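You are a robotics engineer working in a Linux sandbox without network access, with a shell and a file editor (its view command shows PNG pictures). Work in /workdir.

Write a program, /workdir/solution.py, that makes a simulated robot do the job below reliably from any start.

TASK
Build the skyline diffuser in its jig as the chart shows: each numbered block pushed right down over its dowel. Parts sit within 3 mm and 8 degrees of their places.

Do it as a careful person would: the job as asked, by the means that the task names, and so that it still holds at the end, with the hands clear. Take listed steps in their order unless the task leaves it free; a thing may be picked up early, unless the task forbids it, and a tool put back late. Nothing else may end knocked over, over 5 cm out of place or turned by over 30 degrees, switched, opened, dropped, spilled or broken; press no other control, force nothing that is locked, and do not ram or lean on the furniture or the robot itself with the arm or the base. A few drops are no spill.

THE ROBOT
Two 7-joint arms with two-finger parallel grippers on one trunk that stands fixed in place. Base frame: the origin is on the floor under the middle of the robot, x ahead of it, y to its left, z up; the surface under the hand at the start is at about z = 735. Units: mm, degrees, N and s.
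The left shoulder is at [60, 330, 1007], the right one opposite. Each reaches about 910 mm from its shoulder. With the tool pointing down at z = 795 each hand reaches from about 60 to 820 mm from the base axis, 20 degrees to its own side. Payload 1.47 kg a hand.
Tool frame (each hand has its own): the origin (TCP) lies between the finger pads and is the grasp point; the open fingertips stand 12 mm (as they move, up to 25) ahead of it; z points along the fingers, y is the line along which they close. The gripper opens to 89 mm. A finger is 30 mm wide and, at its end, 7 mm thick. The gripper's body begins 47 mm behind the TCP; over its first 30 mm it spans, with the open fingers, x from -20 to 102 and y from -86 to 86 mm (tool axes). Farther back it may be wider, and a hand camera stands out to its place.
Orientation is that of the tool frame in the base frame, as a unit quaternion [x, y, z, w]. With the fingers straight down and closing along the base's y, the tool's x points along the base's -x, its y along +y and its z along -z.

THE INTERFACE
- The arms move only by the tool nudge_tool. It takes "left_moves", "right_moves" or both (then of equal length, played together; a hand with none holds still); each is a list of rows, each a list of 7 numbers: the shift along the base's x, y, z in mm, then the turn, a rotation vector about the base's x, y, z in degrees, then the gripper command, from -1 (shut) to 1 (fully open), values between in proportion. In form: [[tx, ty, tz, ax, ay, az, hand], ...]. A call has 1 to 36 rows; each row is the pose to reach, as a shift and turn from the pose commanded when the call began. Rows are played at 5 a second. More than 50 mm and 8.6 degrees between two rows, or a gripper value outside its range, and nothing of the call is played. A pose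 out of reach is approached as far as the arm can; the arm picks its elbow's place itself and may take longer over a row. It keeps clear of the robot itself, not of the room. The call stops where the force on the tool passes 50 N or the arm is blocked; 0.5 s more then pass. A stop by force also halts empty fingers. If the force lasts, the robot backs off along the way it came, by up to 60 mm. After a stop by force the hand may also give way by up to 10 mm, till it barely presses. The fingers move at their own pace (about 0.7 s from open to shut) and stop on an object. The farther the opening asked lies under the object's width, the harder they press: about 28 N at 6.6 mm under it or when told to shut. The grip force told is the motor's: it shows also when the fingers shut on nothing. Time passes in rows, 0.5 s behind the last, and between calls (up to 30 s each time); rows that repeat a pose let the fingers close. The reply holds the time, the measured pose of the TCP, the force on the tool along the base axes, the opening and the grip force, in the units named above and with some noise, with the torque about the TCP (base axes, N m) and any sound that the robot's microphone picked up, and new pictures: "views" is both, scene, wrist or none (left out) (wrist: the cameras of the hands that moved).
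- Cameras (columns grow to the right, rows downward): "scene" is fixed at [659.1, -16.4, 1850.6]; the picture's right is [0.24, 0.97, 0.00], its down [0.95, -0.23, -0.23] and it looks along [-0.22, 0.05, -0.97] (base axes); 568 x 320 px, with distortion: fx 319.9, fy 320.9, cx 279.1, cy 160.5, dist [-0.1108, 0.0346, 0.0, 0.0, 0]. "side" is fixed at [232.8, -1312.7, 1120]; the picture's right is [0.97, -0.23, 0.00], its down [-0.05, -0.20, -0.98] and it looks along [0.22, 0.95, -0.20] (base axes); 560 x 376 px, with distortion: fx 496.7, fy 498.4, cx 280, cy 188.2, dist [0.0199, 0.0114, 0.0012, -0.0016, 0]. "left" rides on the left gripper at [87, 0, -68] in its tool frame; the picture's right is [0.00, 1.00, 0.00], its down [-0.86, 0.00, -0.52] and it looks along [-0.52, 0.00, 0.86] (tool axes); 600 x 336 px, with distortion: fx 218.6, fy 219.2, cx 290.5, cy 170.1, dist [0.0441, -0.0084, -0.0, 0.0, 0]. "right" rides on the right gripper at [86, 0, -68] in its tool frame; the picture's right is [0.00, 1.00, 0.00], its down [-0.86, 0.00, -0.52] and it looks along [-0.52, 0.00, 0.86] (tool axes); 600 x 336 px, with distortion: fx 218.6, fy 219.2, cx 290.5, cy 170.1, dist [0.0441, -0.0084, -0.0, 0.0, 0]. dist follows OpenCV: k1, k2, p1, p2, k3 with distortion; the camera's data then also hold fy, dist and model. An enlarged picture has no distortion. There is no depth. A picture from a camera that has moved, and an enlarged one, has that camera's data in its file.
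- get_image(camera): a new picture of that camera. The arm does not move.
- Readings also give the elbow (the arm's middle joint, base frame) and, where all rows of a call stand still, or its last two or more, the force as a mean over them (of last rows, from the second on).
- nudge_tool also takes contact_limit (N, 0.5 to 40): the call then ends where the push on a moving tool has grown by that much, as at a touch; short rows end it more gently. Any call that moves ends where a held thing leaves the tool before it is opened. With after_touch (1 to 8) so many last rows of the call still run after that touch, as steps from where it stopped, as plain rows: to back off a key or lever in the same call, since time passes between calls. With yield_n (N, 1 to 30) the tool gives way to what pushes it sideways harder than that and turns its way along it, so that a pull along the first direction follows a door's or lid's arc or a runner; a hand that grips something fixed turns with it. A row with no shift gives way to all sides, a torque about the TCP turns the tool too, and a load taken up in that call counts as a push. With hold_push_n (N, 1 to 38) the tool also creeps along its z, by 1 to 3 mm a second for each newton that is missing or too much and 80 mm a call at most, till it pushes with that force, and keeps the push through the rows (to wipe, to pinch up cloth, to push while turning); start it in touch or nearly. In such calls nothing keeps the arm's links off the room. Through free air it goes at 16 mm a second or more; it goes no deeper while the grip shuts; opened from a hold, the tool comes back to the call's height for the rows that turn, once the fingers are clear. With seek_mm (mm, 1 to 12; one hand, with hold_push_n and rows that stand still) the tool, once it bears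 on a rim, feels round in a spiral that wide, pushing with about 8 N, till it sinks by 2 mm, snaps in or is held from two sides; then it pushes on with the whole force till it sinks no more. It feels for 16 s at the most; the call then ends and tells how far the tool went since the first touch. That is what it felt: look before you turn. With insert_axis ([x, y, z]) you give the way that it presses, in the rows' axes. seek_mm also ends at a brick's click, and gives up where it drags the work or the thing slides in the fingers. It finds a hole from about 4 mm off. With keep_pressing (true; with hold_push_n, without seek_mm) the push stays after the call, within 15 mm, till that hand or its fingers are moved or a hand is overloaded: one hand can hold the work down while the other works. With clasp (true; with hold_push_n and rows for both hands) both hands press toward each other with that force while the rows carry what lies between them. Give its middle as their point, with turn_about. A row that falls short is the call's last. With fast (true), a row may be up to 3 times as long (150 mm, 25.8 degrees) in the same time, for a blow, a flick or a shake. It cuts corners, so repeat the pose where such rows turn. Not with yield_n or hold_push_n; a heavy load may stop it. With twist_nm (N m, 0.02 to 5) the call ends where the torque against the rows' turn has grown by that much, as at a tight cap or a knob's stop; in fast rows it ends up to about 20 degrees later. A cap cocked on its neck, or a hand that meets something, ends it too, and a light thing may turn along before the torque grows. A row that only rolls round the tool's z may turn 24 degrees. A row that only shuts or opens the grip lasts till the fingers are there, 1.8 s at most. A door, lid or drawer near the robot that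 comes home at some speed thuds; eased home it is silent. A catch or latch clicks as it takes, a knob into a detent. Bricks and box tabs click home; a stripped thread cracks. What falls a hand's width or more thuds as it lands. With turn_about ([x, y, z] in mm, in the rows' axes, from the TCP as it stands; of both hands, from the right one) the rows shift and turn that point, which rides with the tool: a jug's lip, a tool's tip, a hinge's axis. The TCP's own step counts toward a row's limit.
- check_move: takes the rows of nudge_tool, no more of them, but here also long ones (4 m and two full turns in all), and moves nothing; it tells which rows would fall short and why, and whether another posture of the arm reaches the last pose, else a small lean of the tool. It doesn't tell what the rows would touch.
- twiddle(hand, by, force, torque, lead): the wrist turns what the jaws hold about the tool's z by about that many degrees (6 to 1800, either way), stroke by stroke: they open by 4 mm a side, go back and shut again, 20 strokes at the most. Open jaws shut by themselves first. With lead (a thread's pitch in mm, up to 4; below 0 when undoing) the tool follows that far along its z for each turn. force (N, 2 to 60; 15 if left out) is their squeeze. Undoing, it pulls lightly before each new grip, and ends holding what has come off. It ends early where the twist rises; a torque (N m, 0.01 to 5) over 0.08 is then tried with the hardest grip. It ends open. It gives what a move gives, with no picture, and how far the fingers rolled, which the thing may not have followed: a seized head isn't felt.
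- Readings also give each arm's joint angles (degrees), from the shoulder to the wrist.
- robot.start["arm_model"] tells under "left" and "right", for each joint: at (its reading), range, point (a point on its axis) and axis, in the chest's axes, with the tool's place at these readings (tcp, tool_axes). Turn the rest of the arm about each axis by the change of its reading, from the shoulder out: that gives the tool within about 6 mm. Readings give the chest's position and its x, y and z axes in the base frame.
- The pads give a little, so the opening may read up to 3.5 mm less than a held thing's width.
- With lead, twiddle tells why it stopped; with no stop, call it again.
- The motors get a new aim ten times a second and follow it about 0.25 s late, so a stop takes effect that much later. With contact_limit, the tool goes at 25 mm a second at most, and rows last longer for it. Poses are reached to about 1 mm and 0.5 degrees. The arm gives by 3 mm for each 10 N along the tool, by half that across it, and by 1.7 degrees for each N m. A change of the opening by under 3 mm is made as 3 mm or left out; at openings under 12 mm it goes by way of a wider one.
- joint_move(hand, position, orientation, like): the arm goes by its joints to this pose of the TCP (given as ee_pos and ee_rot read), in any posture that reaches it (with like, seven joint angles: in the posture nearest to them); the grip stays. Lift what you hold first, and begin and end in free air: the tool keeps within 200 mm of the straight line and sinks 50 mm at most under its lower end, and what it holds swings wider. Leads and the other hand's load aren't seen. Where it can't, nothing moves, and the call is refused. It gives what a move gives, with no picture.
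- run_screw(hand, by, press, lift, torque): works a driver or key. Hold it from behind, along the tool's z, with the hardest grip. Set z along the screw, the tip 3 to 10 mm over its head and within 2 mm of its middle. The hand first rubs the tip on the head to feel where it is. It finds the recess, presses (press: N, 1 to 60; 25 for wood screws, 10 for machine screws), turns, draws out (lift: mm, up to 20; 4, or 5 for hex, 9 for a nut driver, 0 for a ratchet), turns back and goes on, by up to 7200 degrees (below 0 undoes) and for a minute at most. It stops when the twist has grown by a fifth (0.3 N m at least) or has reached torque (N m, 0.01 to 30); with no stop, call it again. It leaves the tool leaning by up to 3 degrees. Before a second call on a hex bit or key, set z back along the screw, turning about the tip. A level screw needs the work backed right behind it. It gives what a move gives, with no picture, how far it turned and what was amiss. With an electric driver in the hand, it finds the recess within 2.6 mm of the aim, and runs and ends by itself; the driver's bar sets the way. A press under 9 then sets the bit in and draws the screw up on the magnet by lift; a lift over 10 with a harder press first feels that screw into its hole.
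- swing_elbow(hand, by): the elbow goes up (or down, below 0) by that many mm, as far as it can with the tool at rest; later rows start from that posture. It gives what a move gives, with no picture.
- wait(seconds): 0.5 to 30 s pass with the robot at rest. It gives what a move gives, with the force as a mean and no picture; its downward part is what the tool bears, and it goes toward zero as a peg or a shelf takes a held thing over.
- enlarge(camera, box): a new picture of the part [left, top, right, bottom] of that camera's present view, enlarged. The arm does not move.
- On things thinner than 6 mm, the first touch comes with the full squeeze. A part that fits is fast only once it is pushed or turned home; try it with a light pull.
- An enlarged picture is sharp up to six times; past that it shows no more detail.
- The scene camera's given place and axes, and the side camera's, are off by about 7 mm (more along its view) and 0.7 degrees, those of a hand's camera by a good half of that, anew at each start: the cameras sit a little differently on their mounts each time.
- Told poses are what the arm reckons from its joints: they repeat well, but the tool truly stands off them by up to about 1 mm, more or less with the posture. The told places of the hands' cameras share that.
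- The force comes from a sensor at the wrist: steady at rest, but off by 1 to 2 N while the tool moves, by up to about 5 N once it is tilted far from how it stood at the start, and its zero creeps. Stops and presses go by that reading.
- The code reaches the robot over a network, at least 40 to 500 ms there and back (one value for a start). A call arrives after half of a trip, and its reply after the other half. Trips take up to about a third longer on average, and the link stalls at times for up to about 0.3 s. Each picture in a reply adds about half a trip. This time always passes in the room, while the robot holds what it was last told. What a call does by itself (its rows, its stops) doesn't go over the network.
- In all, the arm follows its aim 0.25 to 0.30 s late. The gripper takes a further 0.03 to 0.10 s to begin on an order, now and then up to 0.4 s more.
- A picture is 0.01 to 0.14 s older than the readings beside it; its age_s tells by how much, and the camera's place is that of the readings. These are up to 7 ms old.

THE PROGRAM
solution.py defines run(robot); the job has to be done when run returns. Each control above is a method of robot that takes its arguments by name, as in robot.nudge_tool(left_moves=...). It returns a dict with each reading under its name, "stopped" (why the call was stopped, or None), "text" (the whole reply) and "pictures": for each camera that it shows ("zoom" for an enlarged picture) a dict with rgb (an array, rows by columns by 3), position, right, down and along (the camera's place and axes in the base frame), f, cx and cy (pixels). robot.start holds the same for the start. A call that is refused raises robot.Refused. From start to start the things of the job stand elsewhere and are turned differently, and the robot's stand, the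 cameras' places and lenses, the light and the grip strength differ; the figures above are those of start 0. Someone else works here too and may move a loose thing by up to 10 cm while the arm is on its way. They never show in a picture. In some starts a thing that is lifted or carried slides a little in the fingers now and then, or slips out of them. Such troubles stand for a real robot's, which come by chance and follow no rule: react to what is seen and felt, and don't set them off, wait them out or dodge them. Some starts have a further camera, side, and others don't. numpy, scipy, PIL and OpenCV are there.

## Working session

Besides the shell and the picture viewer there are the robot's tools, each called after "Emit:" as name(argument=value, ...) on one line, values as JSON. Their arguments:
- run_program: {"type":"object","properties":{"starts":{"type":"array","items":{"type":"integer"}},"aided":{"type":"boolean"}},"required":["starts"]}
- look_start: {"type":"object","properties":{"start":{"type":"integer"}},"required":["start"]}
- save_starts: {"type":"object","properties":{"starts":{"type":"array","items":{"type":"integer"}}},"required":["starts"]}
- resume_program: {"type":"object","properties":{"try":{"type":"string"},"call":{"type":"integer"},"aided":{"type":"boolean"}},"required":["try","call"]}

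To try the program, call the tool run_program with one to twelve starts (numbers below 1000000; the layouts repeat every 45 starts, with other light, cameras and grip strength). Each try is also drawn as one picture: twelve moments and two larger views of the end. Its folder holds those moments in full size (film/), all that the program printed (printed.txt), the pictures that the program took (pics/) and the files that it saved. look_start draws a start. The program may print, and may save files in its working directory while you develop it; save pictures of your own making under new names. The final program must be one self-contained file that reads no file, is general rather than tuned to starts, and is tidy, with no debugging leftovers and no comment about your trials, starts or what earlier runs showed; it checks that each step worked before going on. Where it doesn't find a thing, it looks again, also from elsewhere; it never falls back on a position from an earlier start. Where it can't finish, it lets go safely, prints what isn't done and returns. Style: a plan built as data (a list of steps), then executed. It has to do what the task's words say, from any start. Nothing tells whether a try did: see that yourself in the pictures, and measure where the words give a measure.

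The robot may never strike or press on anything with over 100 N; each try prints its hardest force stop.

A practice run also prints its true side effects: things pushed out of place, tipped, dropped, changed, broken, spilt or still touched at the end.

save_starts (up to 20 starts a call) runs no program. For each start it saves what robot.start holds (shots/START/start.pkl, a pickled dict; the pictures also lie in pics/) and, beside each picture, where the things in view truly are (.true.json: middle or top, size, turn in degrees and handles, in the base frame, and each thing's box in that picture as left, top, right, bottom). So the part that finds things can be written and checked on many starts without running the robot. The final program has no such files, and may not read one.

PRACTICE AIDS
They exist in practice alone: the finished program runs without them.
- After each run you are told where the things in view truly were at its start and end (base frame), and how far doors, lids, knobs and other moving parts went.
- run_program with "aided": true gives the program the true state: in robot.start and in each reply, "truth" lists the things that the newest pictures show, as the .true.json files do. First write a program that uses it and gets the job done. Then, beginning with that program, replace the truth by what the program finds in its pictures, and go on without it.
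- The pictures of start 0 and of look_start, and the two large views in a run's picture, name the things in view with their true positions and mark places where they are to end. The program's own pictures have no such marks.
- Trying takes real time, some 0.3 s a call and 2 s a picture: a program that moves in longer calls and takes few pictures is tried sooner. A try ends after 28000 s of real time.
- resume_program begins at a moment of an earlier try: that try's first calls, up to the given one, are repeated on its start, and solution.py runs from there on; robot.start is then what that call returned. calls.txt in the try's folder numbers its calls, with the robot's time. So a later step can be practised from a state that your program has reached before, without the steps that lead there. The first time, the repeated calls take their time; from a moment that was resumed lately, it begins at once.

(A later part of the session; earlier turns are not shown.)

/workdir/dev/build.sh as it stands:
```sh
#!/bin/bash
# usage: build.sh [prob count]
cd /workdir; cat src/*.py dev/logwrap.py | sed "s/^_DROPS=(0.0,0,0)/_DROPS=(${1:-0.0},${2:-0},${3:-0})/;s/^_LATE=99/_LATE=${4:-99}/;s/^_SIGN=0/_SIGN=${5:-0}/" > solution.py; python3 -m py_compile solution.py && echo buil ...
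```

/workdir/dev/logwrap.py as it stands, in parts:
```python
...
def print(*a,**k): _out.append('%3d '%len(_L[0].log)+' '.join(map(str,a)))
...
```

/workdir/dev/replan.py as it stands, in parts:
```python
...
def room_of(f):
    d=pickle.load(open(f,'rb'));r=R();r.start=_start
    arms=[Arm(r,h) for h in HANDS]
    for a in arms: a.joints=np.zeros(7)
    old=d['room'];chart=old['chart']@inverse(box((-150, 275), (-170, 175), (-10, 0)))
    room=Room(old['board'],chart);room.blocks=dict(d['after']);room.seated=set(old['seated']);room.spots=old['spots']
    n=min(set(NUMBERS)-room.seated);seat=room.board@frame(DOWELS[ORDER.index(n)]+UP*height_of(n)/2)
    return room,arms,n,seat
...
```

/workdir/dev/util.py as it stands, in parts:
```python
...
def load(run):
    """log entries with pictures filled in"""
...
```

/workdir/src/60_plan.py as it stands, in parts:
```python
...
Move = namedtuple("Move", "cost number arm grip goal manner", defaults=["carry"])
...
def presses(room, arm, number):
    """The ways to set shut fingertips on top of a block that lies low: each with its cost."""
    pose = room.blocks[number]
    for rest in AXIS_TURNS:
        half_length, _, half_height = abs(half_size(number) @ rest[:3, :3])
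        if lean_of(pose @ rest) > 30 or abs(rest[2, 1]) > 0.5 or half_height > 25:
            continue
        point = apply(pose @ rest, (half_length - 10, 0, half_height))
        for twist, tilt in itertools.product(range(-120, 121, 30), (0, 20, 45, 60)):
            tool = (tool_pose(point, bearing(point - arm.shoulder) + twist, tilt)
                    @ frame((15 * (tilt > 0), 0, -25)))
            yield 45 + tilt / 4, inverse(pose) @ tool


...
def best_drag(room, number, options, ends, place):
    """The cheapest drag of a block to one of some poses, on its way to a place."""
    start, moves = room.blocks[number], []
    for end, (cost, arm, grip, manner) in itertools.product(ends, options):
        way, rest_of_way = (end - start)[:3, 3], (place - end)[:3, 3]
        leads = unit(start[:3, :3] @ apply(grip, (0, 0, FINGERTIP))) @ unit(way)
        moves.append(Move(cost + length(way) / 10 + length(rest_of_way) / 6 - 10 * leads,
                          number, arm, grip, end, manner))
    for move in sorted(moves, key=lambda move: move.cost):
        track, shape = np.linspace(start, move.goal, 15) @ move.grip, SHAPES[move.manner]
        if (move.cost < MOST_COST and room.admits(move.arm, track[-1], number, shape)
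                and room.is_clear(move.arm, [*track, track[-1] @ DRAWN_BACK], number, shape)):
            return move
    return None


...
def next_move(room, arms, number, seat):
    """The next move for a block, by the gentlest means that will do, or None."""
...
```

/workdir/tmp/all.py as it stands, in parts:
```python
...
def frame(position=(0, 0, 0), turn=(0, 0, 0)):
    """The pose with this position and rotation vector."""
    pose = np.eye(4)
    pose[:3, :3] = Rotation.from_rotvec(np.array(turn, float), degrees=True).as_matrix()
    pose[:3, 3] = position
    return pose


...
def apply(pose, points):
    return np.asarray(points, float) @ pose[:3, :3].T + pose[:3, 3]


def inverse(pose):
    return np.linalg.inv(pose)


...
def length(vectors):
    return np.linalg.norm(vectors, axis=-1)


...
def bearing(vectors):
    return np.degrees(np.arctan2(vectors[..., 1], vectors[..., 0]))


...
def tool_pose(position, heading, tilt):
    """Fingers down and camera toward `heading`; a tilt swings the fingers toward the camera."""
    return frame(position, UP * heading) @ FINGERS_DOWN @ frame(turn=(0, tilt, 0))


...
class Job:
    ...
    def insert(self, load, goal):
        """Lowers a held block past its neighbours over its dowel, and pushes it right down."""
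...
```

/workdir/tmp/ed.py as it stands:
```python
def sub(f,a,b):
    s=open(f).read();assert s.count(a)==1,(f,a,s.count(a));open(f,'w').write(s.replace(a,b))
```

```bash
cd /workdir; sed -n 135,175p src/50_room.py; cat tmp/v.py tmp/why.py tmp/t.py dev/replan.py; ls runs/030_start177 | head -40; ls runs/030_start177/pics | tail -30
```

```text
        return self.changed(dict.fromkeys(numbers, AWAY))

    def floors(self, point):
        """The heights on which a block may stand under a point."""
        if (abs(apply(inverse(self.board), point)[:2] + (11, 0)) > (100, 112)).any():
            return np.array([TABLE])
        tops = [height_of(number) for number in self.seated
                if 8 < length((point - self.blocks[number][:3, 3]) * (1, 1, 0)) < 45]
        return TABLE + BOARD_THICKNESS + np.array([0, DOWEL_HEIGHT, *tops])

    def top_level(self, number, point):
        """The height nearest to a point at which the top of an upright block may be there."""
        levels = self.floors(point) + height_of(number)
        if number in self.blocks and lean_of(self.blocks[number]) < 4:
            known = self.blocks[number][2, 3] + height_of(number) / 2
            if abs(levels - known).min() > 4:
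                levels = np.append(levels, known)
        return levels[abs(levels - point[2]).argmin()]

    def obstacles(self, without=None, margin=0.0):
        """The fixed things and all blocks but one. A missing block may be anywhere."""
        anywhere = [shifted(self.table, UP * 190)] if self.missing else []
        return np.array([*self.fixed, *anywhere] + [
            pose @ block_box(number, margin + self.clearance - 2.5 * (number in self.seated))
            for number, pose in self.blocks.items() if number != without])

    def can_slide(self, number, start, end):
        """Whether a block can slide straight to a pose that is well back from the table's edge."""
        edges = np.array([self.chart, *self.board @ np.array([BOARD, *CORNERS, *PROPS])] + [
            pose @ block_box(other) for other, pose in self.blocks.items() if other != number])
        touches = overlaps(start @ block_box(number, -4)[None], edges).any()
        track = np.linspace(start, end, 20) @ block_box(number, -9 if touches else -4)
        front = np.array(self.spots)[:, 0].min() - 10
        return end[0, 3] > front and not overlaps(track, edges).any()

    def is_clear(self, arm, poses, number=None, parts=HAND):
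        """Whether the hand at these poses keeps off everything but one block."""
        return not overlaps(arm_boxes(arm, poses, parts), self.obstacles(number)).any()

    def admits(self, arm, tool, number, parts=HAND):
        """Whether the hand can come straight down to this pose at a block."""
import sys;sys.path.insert(0,'dev')
from falls import *
f,n=sys.argv[1],int(sys.argv[2])
room,far,close,T,after=fall(f);c=after[n][:3,3];print(T[n])
V=near_views(close,c);ims=[]
for v in V:
    cl=clue_from(v,room);m=np.dstack([np.uint8(cl.wood*127+128)]*3)
    p=v.project(c);r=int(55*v.f/length(c-v.eye));x,y=p.astype(int)
    for im in (v.rgb,draw(v,n,after[n],im=m.copy())):
        ims.append(cv2.copyMakeBorder(im,r,r,r,r,0)[y:y+2*r,x:x+2*r])
sheet(ims,cols=6,size=(260,260))
import sys;sys.path.insert(0,'dev')
from replan import *
for f in sys.argv[1:]:
    room,arms,n,seat=room_of(f)
    pose=room.blocks[n];print(f,n,'own',apply(inverse(room.board),pose[:3,3]),pose[:3,2],pose[2,:3],'board',room.board[:3,3])
    for cl in (2,0):
        room.clearance=cl
        op=holds(room,arms,n);print(cl,Counter((o.manner,o.arm.side) for o in op))
    names=['table','board','dowels','chart','sign0','sign1','prop0','prop1']+[k for k in room.blocks if k!=n]
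    arm=arms[0];C=Counter()
    for cost,grip in grips(n,pose):
        way_in=np.linspace(pose@grip@DRAWN_BACK,pose@grip,6)
        if not reaches(arm,way_in[-1]): C['reach']+=1;continue
        h=overlaps(arm_boxes(arm,way_in),room.obstacles(n))
        h2=overlaps(arm_boxes(arm,column(way_in[0],150)),room.obstacles(n))
        C[tuple(str(a) for a,b in zip(names,h) if b),tuple(str(a) for a,b in zip(names,h2) if b)]+=1
    for k,v in C.most_common(): print('  ',k,v)
import sys;sys.path.insert(0,'dev')
from offline import *
run,n,a,b=sys.argv[1],*map(int,sys.argv[2:5]);side=sys.argv[5]
L=pickle.load(open(run+'/log.pkl','rb'))
for i in range(a,b):
    name,kw,r=L[i]
    if not isinstance(r,dict) or side+'_ee_pos' not in r: print(i,name,str(r.get('text',''))[:60] if isinstance(r,dict) else r);continue
    P=frame(r[side+'_ee_pos']);P[:3,:3]=Rotation.from_quat(r[side+'_ee_rot']).as_matrix()
    t=[t for t in r.get('truth',[]) if 'diffuser block' in t['name'] and round((t['size'][2]-20)/10)==n]
    print(i,name,P[:3,3],'w',r[side+'_gripper_width'],'F',r[side+'_ft_force'],(r['stopped'] or '')[:30],*( [t[0]['centre'],t[0]['yaw'],t[0].get('tilt',0),apply(inverse(P),t[0]['centre'])] if t else []))
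"""planner on a saved room: replan.py fallen.pkl ..."""
import sys;sys.path.insert(0,'dev')
from offline import *
_start=pickle.load(open('shots/0/start.pkl','rb'))
def room_of(f):
    d=pickle.load(open(f,'rb'));r=R();r.start=_start
    arms=[Arm(r,h) for h in HANDS]
    for a in arms: a.joints=np.zeros(7)
    old=d['room'];chart=old['chart']@inverse(box((-150, 275), (-170, 175), (-10, 0)))
    room=Room(old['board'],chart);room.blocks=dict(d['after']);room.seated=set(old['seated']);room.spots=old['spots']
    n=min(set(NUMBERS)-room.seated);seat=room.board@frame(DOWELS[ORDER.index(n)]+UP*height_of(n)/2)
    return room,arms,n,seat
_M=[]
next_move.__globals__['print']=lambda *a:_M.append(a[-1])
def solve(room,arms,last,seat=None):
    out=[];t0=time.time();n=None;room=room.changed({});room.seated=set(room.seated)
    for k in range(16):
        w=set(range(1,last+1))-room.seated
        if not w: break
        n=n or min(w);seat=room.board@frame(DOWELS[ORDER.index(n)]+UP*height_of(n)/2);_M.clear()
        m=next_move(room,arms,n,seat)
        if _M: out.append('[%d%s%s]'%(_M[0][0],''.join(x[0] for x in _M[0][1]),'u'*_M[0][2]))
        if not m: out.append('FAIL');break
        out.append(f'{m.manner.replace("carry","")}{m.number}{m.arm.side[0]}/{m.cost:.0f}>{m.goal[:2,3].round()}{m.goal[:3,2].round(1)}')
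        room=room.changed({m.number:m.goal});room.seated.discard(m.number)
        if m.number==n and length(m.goal[:3,3]-seat[:3,3])<1: room.seated.add(n)
        if m.number==n and m.manner=="carry": n=None
    else: out.append('LOOP FAIL')
    return out,time.time()-t0
if __name__=='__main__':
    for f in sys.argv[1:]:
        room,arms,n,seat=room_of(f)
        if room.missing: print(f,'missing',room.missing);continue
        out,t=solve(room,arms,n,seat);print(f[5:],n,f'{t:.0f}s',*out,flush=True)
calls.txt
fallen217.pkl
fallen275.pkl
fallen333.pkl
fallen393.pkl
fallen456.pkl
fallen516.pkl
fallen570.pkl
fallen623.pkl
film
film.png
log.pkl
out.txt
pics
printed.txt
solution.py
629_zoom.json
629_zoom.png
633_zoom.json
633_zoom.png
636_zoom.json
636_zoom.png
641_zoom.json
641_zoom.png
644_zoom.json
644_zoom.png
647_zoom.json
647_zoom.png
652_zoom.json
652_zoom.png
655_zoom.json
655_zoom.png
658_zoom.json
658_zoom.png
662_zoom.json
662_zoom.png
665_zoom.json
665_zoom.png
668_zoom.json
668_zoom.png
671_zoom.json
671_zoom.png
675_zoom.json
675_zoom.png
678_zoom.json
678_zoom.png
```

```bash
cd /workdir; cat runs/030_start177/printed.txt | cut -c1-200 | sed -n 1,90p; python3 tmp/v.py runs/030_start177/fallen275.pkl 6
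```

```text
624 Not done: seat block 6, seat block 7, seat block 8, seat block 9, seat block 10, seat block 11, seat block 12, check
624 cpu 79 s, calls 624, test drops 0
{'name': 'cherry diffuser block', 'centre': [786.0, -293.0, 755.0], 'size': [40.0, 40.0, 80.0], 'yaw': 73.0, 'tilt': 90, 'foot_top_z': [735.0, 775.0]}
```

View /workdir/tmp/a.png

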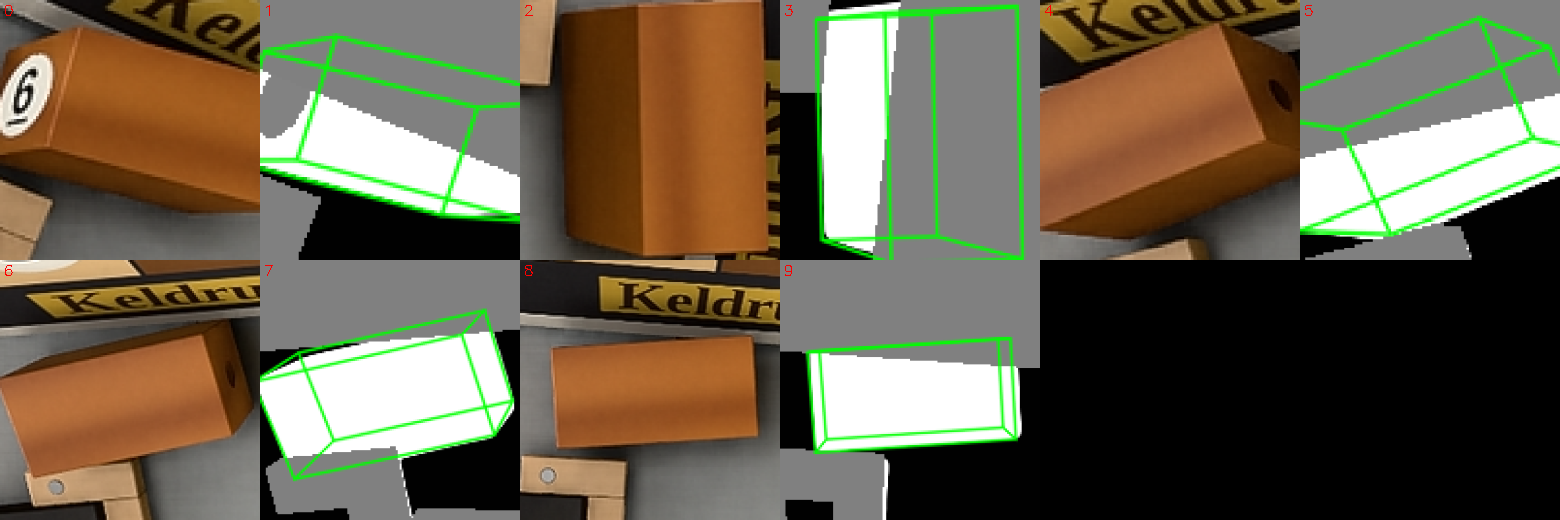

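```bash
cd /workdir; cat runs/030_start177/out.txt | cut -c1-220 | sed -n 1,70p; grep -n "hold_push" runs/030_start177/calls.txt | cut -c1-120 | head -30
```

```text
 23 left board [ 666.6 -170.3  747.5] [0.   0.   0.12] mount [-1.4 -4.2  6.8] [-0.06  0.31 -0.19]
 24 unwind left [-38. -50.   8. 141.  15.  76. -35.]
 40 right board [ 665.8 -169.8  747.1] [0.   0.   0.55] mount [-0.5  1.3  1.7] [-0.01  0.35 -0.59]
 70 move 1 right cost 27 lean 0>0 from [533.  47. 750.] [0. 0. 1.] to [ 623. -107.  762.] [0. 0. 1.]
 87   1 is off by [-0.7 -0.1 -0.1] 0.7
 87 move 2 right cost 9 lean 0>0 from [ 546. -365.  755.] [0. 0. 1.] to [ 666. -149.  767.] [0. 0. 1.]
103   2 is off by [ 1.2 -0.1 -0.2] 0.9
103 move 3 right cost 29 lean 15>15 from [ 655. -588.  760.] [0. 0. 1.] to [ 665. -107.  772.] [0. 0. 1.]
115   slid [-1.3 -0.   3.4] 2.5
119   3 is off by [-0.  -0.9 -0.1] 0.3
119 move 4 right cost 10 lean 15>15 from [ 732. -411.  765.] [0. 0. 1.] to [ 708. -190.  777.] [0. 0. 1.]
123 move 4 right cost 11 lean 15>15 from [ 729. -412.  765.] [0. 0. 1.] to [ 708. -190.  777.] [0. 0. 1.]
139   4 is off by [-0.5  0.2 -0.1] 0.5
139 move 5 right cost 3 lean 15>15 from [ 713. -342.  770.] [0. 0. 1.] to [ 624. -149.  782.] [0. 0. 1.]
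155   5 is off by [ 0.2 -0.9 -0. ] 0.5
155 move 6 right cost 12 lean 30>30 from [ 754. -557.  775.] [0. 0. 1.] to [ 708. -148.  787.] [0. 0. 1.]
165 Block 6: stopped in row 15 (right hand): the held thing left the tool; the commanded pose is now the measured one
173 unwind right [-63. -56.  22. 140.  29.  83. -50.]
181 unwind left [-34. -50.   5. 142.  12.  75. -32.]
201 FALLEN [6]
217   fit 6 [ 782.4 -276.8  754. ] [-0.13  0.99 -0.01] up [-1.   -0.05 -0.01] shares 0.59 0.00 -0.04
217   truth 6 [782.0, -277.0, 755.0] yaw 97.0 tilt 90 ERR [0.4 0.2 0. ] lean 90
217   MEANS (2, ['pull', 'wipe'], False)
217 DRAG wipe 6 right cost 96 lean 20>20 from [ 782. -277.  755.] [-0.1  1.   0. ] to [ 782. -337.  755.] [-0.1  1.   0. ]
224   dragged to [  0.   -0.4 -23.6]
232 unwind right [-36. -51.   7. 142.  13.  75. -33.]
259 FALLEN [6]
275   fit 6 [ 785.5 -292.6  754. ] [-0.13  0.99  0.  ] up [-1.   -0.07  0.  ] shares 0.56 0.00 -0.04
275   truth 6 [786.0, -293.0, 755.0] yaw 73.0 tilt 90 ERR [-0.5  0.4 -1. ] lean 90
275   MEANS (2, ['pull', 'wipe'], False)
275 DRAG wipe 6 right cost 79 lean 20>20 from [ 786. -293.  754.] [-0.1  1.   0. ] to [ 717. -587.  757.] [-0.1  1.   0. ]
281   dragged to [ 55.9 248.  -14.2]
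296 unwind left [-26. -50.   1. 142.   8.  74. -27.]
307 unwind right [-27. -50.   1. 142.   8.  74. -28.]
317 FALLEN [6]
333   fit 6 [ 779.8 -295.2  754.4] [-0.06  1.   -0.01] up [-1.   -0.02 -0.01] shares 0.62 0.01 -0.04
333   truth 6 [780.0, -295.0, 755.0] yaw 93.0 tilt 90 ERR [-0.2 -0.2  0. ] lean 90
333   MEANS (2, ['pull', 'wipe'], False)
333 DRAG wipe 6 right cost 79 lean 20>20 from [ 780. -295.  755.] [-0.1  1.   0. ] to [ 717. -587.  755.] [-0.1  1.   0. ]
339   dragged to [ 53.2 243.8 -22.2]
347 unwind right [-30. -50.   3. 142.  10.  75. -29.]
374 FALLEN [6]
393   fit 6 [ 779.  -293.8  754. ] [-0.05  1.   -0.01] up [-1.   -0.02 -0.01] shares 0.66 0.01 -0.03
393   truth 6 [779.0, -293.0, 755.0] yaw 92.0 tilt 90 ERR [-0.  -0.8  0. ] lean 90
393   MEANS (2, ['pull', 'wipe'], False)
393 DRAG wipe 6 right cost 82 lean 20>20 from [ 779. -294.  755.] [-0.  1.  0.] to [ 717. -587.  755.] [-0.  1.  0.]
399   dragged to [ 50.3 245.1 -13.6]
414 unwind left [-24. -50.  -1. 142.   6.  74. -26.]
434 FALLEN [6]
456   fit 6 [ 778.5 -303.3  754.1] [ 0.05  1.   -0.01] up [-1.   -0.02 -0.01] shares 0.69 0.01 -0.04
456   truth 6 [778.0, -303.0, 755.0] yaw 87.0 tilt 90 ERR [ 0.5 -0.3  0. ] lean 90
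456   MEANS (2, ['pull', 'wipe'], False)
456 DRAG wipe 6 right cost 74 lean 20>20 from [ 779. -303.  755.] [0. 1. 0.] to [ 717. -587.  755.] [0. 1. 0.]
462   dragged to [ 49.8 236.1 -12.3]
470 unwind right [-28. -50.   2. 142.   8.  74. -28.]
497 FALLEN [6]
516   fit 6 [ 778.4 -311.7  754. ] [ 0.06  1.   -0.  ] up [ 0.03 -1.   -0.  ] shares 0.70 0.01 -0.04
516   truth 6 [778.0, -312.0, 755.0] yaw 86.0 tilt 90 ERR [0.4 0.3 0. ] lean 90
516 Could not seat block 6: no way was found to bring block 6 to its dowel
523 unwind right [-24. -50.  -1. 142.   6.  74. -25.]
531 unwind left [-26. -50.   0. 142.   7.  75. -27.]
551 FALLEN [6]
570   fit 6 [ 778.5 -311.9  754.2] [0.06 1.   0.  ] up [-1.   -0.03  0.  ] shares 0.70 0.01 -0.04
570   truth 6 [778.0, -312.0, 755.0] yaw 86.0 tilt 90 ERR [0.5 0.1 0. ] lean 90
570 Could not seat block 6: no way was found to bring block 6 to its dowel
594 unwind right [-34. -50.   6. 142.  12.  75. -32.]
604 FALLEN [6]
623   fit 6 [ 778.4 -311.9  753.9] [ 0.06  1.   -0.  ] up [-1.   -0.03 -0.  ] shares 0.70 0.01 -0.03
623   truth 6 [778.0, -312.0, 755.0] yaw 86.0 tilt 90 ERR [0.4 0.1 0. ] lean 90
623 Could not seat block 6: no way was found to bring block 6 to its dowel
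```

```bash
cd /workdir; python3 tmp/t.py runs/030_start177 6 216 226 right;  python3 tmp/t.py runs/030_start177 6 274 283 right; python3 tmp/t.py runs/030_start177 6 455 464 right; python3 - <<'E'
import pickle
L=pickle.load(open('runs/030_start177/log.pkl','rb'))
for i in list(range(219,224))+list(range(277,281)):
    n,kw,r=L[i]; print(i,n,{k:(v if not isinstance(v,list) or len(v)<4 else (len(v),[round(x,1) for x in v[-1]])) for k,v in kw.items()}); print('    ',r['text'][:400].replace('\n',' | '))
E
```

```text
216 enlarge 1.83 times; it has an f, cx and cy of its own
217 check_move every row is in reach
218 nudge_tool [ 764.4 -306.7  879.8] w 0.0 F [-0.3, 0.3, 0.3]  [782.0, -277.0, 755.0] 97.0 90 [-25.8 -28.8 123.6]
219 nudge_tool [ 792.5 -306.6  802.7] w 0.0 F [-0.8, 0.0, 0.5] stopped in row 25 (right hand) [783.0, -277.0, 755.0] 62.0 90 [-24.2 -29.9  42. ]
220 nudge_tool [ 792.9 -306.5  802.7] w 0.0 F [-1.9, 0.3, 5.6]  [784.0, -277.0, 755.0] -20.0 90 [-23.7 -29.8  42.1]
221 nudge_tool [ 793.1 -326.   803.6] w 0.0 F [1.9, 0.3, 5.4]  [785.0, -288.0, 769.0] -83.0 66 [-18.4 -38.2  30.2]
222 nudge_tool [ 789.9 -346.   794.4] w 0.0 F [-0.5, 0.4, 0.1]  [786.0, -293.0, 755.0] 73.0 90 [-15.6 -53.2  36.2]
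223 nudge_tool [ 791.9 -366.8  780. ] w 0.0 F [-0.1, 0.2, 0.1]  [786.0, -293.0, 755.0] 73.0 90 [-11.9 -73.9  22.3]
224 nudge_tool [ 765.  -368.1  935.2] w 0.0 F [-0.2, 0.2, 0.4]  [786.0, -293.0, 755.0] 73.0 90 [-39.7 -74.3 177.3]
225 check_move every row is in reach
274 enlarge 1.86 times; it has an f, cx and cy of its own
275 check_move every row is in reach
276 nudge_tool [ 768.9 -311.5  878. ] w 0.0 F [-0.5, 0.5, 0.2]  [786.0, -293.0, 755.0] 73.0 90 [-36.3 -24.6 117.7]
277 nudge_tool [ 793.2 -326.   802.8] w 0.0 F [-0.8, 0.4, 0.9] stopped in row 25 (right hand) [786.0, -293.0, 755.0] 35.0 90 [-37.3 -25.2  37.3]
278 nudge_tool [ 793.6 -325.8  802.8] w 0.0 F [-2.0, 0.3, 5.9]  [786.0, -293.0, 755.0] -23.0 90 [-37.7 -24.7  37.3]
279 nudge_tool [ 789.4 -348.5  802.7] w 0.0 F [1.0, 0.2, 5.0]  [785.0, -306.0, 768.0] -84.0 68 [-35.3 -34.6  24.2]
280 nudge_tool [ 780.  -371.8  790.8] w 0.0 F [-0.7, 0.3, 0.3]  [780.0, -295.0, 755.0] 93.0 90 [-47.2 -67.3  20.5]
281 nudge_tool [ 758.3 -356.4  946.6] w 0.0 F [-0.5, 0.3, 0.2]  [780.0, -295.0, 755.0] 93.0 90 [-74.4 -66.5 176.1]
282 check_move every row is in reach
455 enlarge 1.89 times; it has an f, cx and cy of its own
456 check_move every row is in reach
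457 nudge_tool [ 754.6 -333.1  878.8] w 0.0 F [-0.3, 0.2, 0.2]  [778.0, -303.0, 755.0] 87.0 90 [-20.3 -29.9 124.4]
458 nudge_tool [ 783.1 -333.9  802.7] w 0.0 F [-0.7, 0.2, 0.7] stopped in row 25 (right hand) [779.0, -303.0, 755.0] 48.0 90 [-20.2 -30.8  43.5]
459 nudge_tool [ 783.3 -333.7  802.7] w 0.0 F [-1.7, 0.1, 5.7]  [779.0, -303.0, 755.0] -31.0 90 [-20.6 -30.6  43.3]
460 nudge_tool [ 779.1 -357.5  802.3] w 0.0 F [1.1, -0.5, 4.4]  [779.0, -318.0, 771.0] -93.0 62 [-11.1 -39.4  29.4]
461 nudge_tool [ 770.8 -381.   791.4] w 0.0 F [-0.2, 0.4, 0.6]  [778.0, -312.0, 755.0] 86.0 90 [ -5.7 -69.   36.7]
462 nudge_tool [ 743.6 -381.   947.4] w 0.0 F [-0.3, 0.2, 0.4]  [778.0, -312.0, 755.0] 86.0 90 [-32.4 -69.  192.8]
463 check_move every row is in reach
219 nudge_tool {'right_moves': (26, [27.4, 0.7, -85.5, -0.0, 0.1, -0.0, -1.0]), 'views': 'none', 'contact_limit': 4}
     t: 381.6 | left_ee_pos: [330.1, 430.2, 1079.7] | left_ee_rot: [0.992, 0.0, 0.13, -0.001] | left_ft_force: [0.0, -0.4, -0.6] | left_torque: [0.06, -0.03, 0.0] | left_gripper_width: 58.0 | left_grasp_force: 0.1 | left_joint angles: [-1.5, -52.1, -14.6, 141.9, -8.8, 74.7, -10.9] | left_elbow: [-140.0, 338.1, 1227.1] | right_ee_pos: [792.5, -306.6, 802.7] | right_ee_rot: [0.985, 0.016, 0.172, -0.003] | right_ft_force: [-0.
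220 nudge_tool {'right_moves': (12, [0.0, 0.0, 0.0, 0.0, -0.0, 0.0, -1.0]), 'views': 'none', 'hold_push_n': 6, 'insert_axis': [0, 0, -1]}
     t: 384.8 | left_ee_pos: [329.9, 430.3, 1079.8] | left_ee_rot: [0.992, 0.0, 0.13, -0.001] | left_ft_force: [0.1, -0.4, -0.5] | left_mean force: [0.05, -0.36, -0.56] | left_torque: [0.06, 0.0, 0.01] | left_gripper_width: 58.0 | left_grasp_force: 0.0 | left_joint angles: [-1.5, -52.1, -14.6, 141.9, -8.8, 74.7, -10.9] | left_elbow: [-140.0, 338.1, 1227.1] | right_ee_pos: [792.9, -306.5, 802.7] | right_ee_rot: [0.985, 0.017
221 nudge_tool {'right_moves': (5, [-0.6, -20.0, 0.0, 0.0, 0.2, -0.1, -1.0]), 'views': 'none', 'hold_push_n': 6, 'insert_axis': [0, 0, -1]}
     t: 386.6 | left_ee_pos: [330.0, 430.3, 1079.7] | left_ee_rot: [0.992, 0.0, 0.13, -0.001] | left_ft_force: [0.1, -0.5, -0.5] | left_torque: [0.08, -0.01, 0.01] | left_gripper_width: 58.0 | left_grasp_force: 0.1 | left_joint angles: [-1.5, -52.2, -14.6, 141.9, -8.8, 74.7, -10.9] | left_elbow: [-140.0, 338.1, 1227.1] | right_ee_pos: [793.1, -326.0, 803.6] | right_ee_rot: [0.984, 0.017, 0.176, -0.004] | right_ft_force: [1.
222 nudge_tool {'right_moves': (5, [-1.0, -20.4, 0.0, -0.1, 0.3, -0.1, -1.0]), 'views': 'none', 'hold_push_n': 6, 'insert_axis': [0, 0, -1]}
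     t: 388.4 | left_ee_pos: [330.1, 430.2, 1079.7] | left_ee_rot: [0.992, -0.001, 0.13, -0.001] | left_ft_force: [0.0, -0.2, -0.4] | left_torque: [0.04, -0.01, -0.01] | left_gripper_width: 58.0 | left_grasp_force: 0.2 | left_joint angles: [-1.5, -52.2, -14.6, 141.9, -8.8, 74.7, -10.9] | left_elbow: [-140.0, 338.1, 1227.1] | right_ee_pos: [789.9, -346.0, 794.4] | right_ee_rot: [0.985, 0.012, 0.169, -0.001] | right_ft_force:
223 nudge_tool {'right_moves': (5, [2.0, -20.4, 0.0, 0.1, -0.5, 0.5, -1.0]), 'views': 'none', 'hold_push_n': 6, 'insert_axis': [0, 0, -1]}
     t: 390.1 | left_ee_pos: [330.0, 430.2, 1079.7] | left_ee_rot: [0.992, 0.0, 0.13, -0.001] | left_ft_force: [0.1, -0.4, -0.6] | left_torque: [0.07, 0.0, 0.0] | left_gripper_width: 58.0 | left_grasp_force: 0.0 | left_joint angles: [-1.5, -52.2, -14.6, 141.9, -8.8, 74.7, -10.9] | left_elbow: [-140.0, 338.1, 1227.1] | right_ee_pos: [791.9, -366.8, 780.0] | right_ee_rot: [0.985, 0.016, 0.174, -0.003] | right_ft_force: [-0.1,
277 nudge_tool {'right_moves': (26, [23.9, -13.6, -85.3, -0.0, -0.1, 0.1, -1.0]), 'views': 'none', 'contact_limit': 4}
     t: 480.7 | left_ee_pos: [329.8, 430.4, 1079.7] | left_ee_rot: [0.991, -0.002, 0.131, 0.0] | left_ft_force: [-0.2, -0.4, -0.6] | left_torque: [0.05, -0.03, 0.01] | left_gripper_width: 58.0 | left_grasp_force: 0.0 | left_joint angles: [-12.4, -50.7, -8.2, 142.2, -1.6, 73.8, -18.3] | left_elbow: [-130.8, 295.9, 1233.1] | right_ee_pos: [793.2, -326.0, 802.8] | right_ee_rot: [0.953, -0.252, 0.165, 0.045] | right_ft_force: [
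278 nudge_tool {'right_moves': (12, [0.0, 0.0, 0.0, -0.0, -0.0, -0.0, -1.0]), 'views': 'none', 'hold_push_n': 6, 'insert_axis': [0, 0, -1]}
     t: 483.9 | left_ee_pos: [329.6, 430.5, 1079.8] | left_ee_rot: [0.991, -0.002, 0.132, 0.0] | left_ft_force: [0.0, -0.4, -0.6] | left_mean force: [-0.04, -0.38, -0.53] | left_torque: [0.05, -0.01, 0.01] | left_gripper_width: 58.0 | left_grasp_force: 0.0 | left_joint angles: [-12.4, -50.7, -8.2, 142.2, -1.6, 73.8, -18.3] | left_elbow: [-130.8, 295.9, 1233.1] | right_ee_pos: [793.6, -325.8, 802.8] | right_ee_rot: [0.952, -
279 nudge_tool {'right_moves': (5, [-5.7, -22.8, 0.0, -0.1, 0.3, -0.1, -1.0]), 'views': 'none', 'hold_push_n': 6, 'insert_axis': [0, 0, -1]}
     t: 485.7 | left_ee_pos: [329.7, 430.5, 1079.7] | left_ee_rot: [0.991, -0.002, 0.131, 0.0] | left_ft_force: [0.2, -0.4, -0.5] | left_torque: [0.06, 0.02, 0.01] | left_gripper_width: 58.0 | left_grasp_force: 0.0 | left_joint angles: [-12.4, -50.7, -8.2, 142.2, -1.6, 73.8, -18.3] | left_elbow: [-130.8, 295.9, 1233.1] | right_ee_pos: [789.4, -348.5, 802.7] | right_ee_rot: [0.952, -0.252, 0.17, 0.042] | right_ft_force: [1.0
280 nudge_tool {'right_moves': (5, [-6.8, -22.7, 0.0, -0.2, 0.6, -0.0, -1.0]), 'views': 'none', 'hold_push_n': 6, 'insert_axis': [0, 0, -1]}
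     t: 487.5 | left_ee_pos: [329.8, 430.4, 1079.7] | left_ee_rot: [0.991, -0.002, 0.131, 0.0] | left_ft_force: [-0.1, -0.5, -0.5] | left_torque: [0.07, -0.02, 0.01] | left_gripper_width: 58.0 | left_grasp_force: 0.2 | left_joint angles: [-12.4, -50.7, -8.2, 142.2, -1.6, 73.8, -18.3] | left_elbow: [-130.8, 295.9, 1233.1] | right_ee_pos: [780.0, -371.8, 790.8] | right_ee_rot: [0.954, -0.25, 0.16, 0.049] | right_ft_force: [-0
```

```bash
cd /workdir; rm -rf tmp/src_v30; cp -r src tmp/src_v30; python3 - <<'E'
import sys;sys.path.insert(0,'tmp')
from ed import sub
sub('src/60_plan.py','''        point = apply(pose @ rest, (half_length - 10, 0, half_height))
        for twist, tilt in itertools.product(range(-120, 121, 30), (0, 20, 45, 60)):
            tool = (tool_pose(point, bearing(point - arm.shoulder) + twist, tilt)
                    @ frame((15 * (tilt > 0), 0, -25)))
            yield 45 + tilt / 4, inverse(pose) @ tool
''','''        for offset, twist, tilt in itertools.product((0, half_length - 10), range(-120, 121, 30),
                                                     (0, 20, 45, 60)):
            point = apply(pose @ rest, (offset, 0, half_height))
            tool = (tool_pose(point, bearing(point - arm.shoulder) + twist, tilt)
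                    @ frame((15 * (tilt > 0), 0, -25)))
            yield 45 + tilt / 4 + offset / 10, inverse(pose) @ tool
''')
sub('src/60_plan.py','''        moves.append(Move(cost + length(way) / 10 + length(rest_of_way) / 6 - 10 * leads,
                          number, arm, grip, end, manner))
''','''        # A grip guides a block best at its leading end; a press there would tip it up.
        cost += -10 * leads if manner == "pull" else 50 * max(leads, 0)
        moves.append(Move(cost + length(way) / 10 + length(rest_of_way) / 6,
                          number, arm, grip, end, manner))
''')
E
dev/build.sh 0 0 0 99 0; OMP_NUM_THREADS=1 python3 dev/replan.py runs/030_start177/fallen217.pkl runs/030_start177/fallen275.pkl runs/030_start177/fallen516.pkl; python3 - <<'E'
import sys;sys.path.insert(0,'dev')
from replan import *
for f in ('217','275','516'):
    room,arms,n,seat=room_of(f'runs/030_start177/fallen{f}.pkl')
    room.drags.clear()
    m=next_move(room,arms,n,seat);print(m.manner,m.cost,apply(m.grip,(0,0,24)),room.blocks[n][:3,2],(m.goal-room.blocks[n])[:3,3])
E
```

```text
built
030_start177/fallen217.pkl 6 8s [2pw] wipe6r/103>[ 782. -337.][-0.1  1.   0. ] [2pw] wipe6r/79>[ 524. -382.][-0.1  1.   0. ] 6r/12>[ 524. -382.][0. 0. 1.] 6r/9>[ 708. -148.][0. 0. 1.]
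030_start177/fallen275.pkl 6 6s [2pw] wipe6r/83>[ 717. -587.][-0.1  1.   0. ] 6r/10>[ 526. -589.][-1.  0.  0.] 6r/17>[ 526. -589.][0. 0. 1.] 6r/10>[ 708. -148.][0. 0. 1.]
030_start177/fallen516.pkl 6 5s [2pw] wipe6r/81>[ 525. -465.][0.1 1.  0. ] 6r/12>[ 524. -423.][0. 0. 1.] 6r/9>[ 708. -148.][0. 0. 1.]
wipe 102.51541084861597 [-26.1 -13.7  -0.8] [-0.1  1.   0. ] [  0. -60.   0.]
wipe 83.16722547158201 [-25.1 -14.1  -1. ] [-0.1  1.   0. ] [ -68.7 -294.5    2.5]
wipe 81.25029927631809 [ 13.7 -26.1   1.2] [0.1 1.  0. ] [-253.6 -153.     0.1]
```

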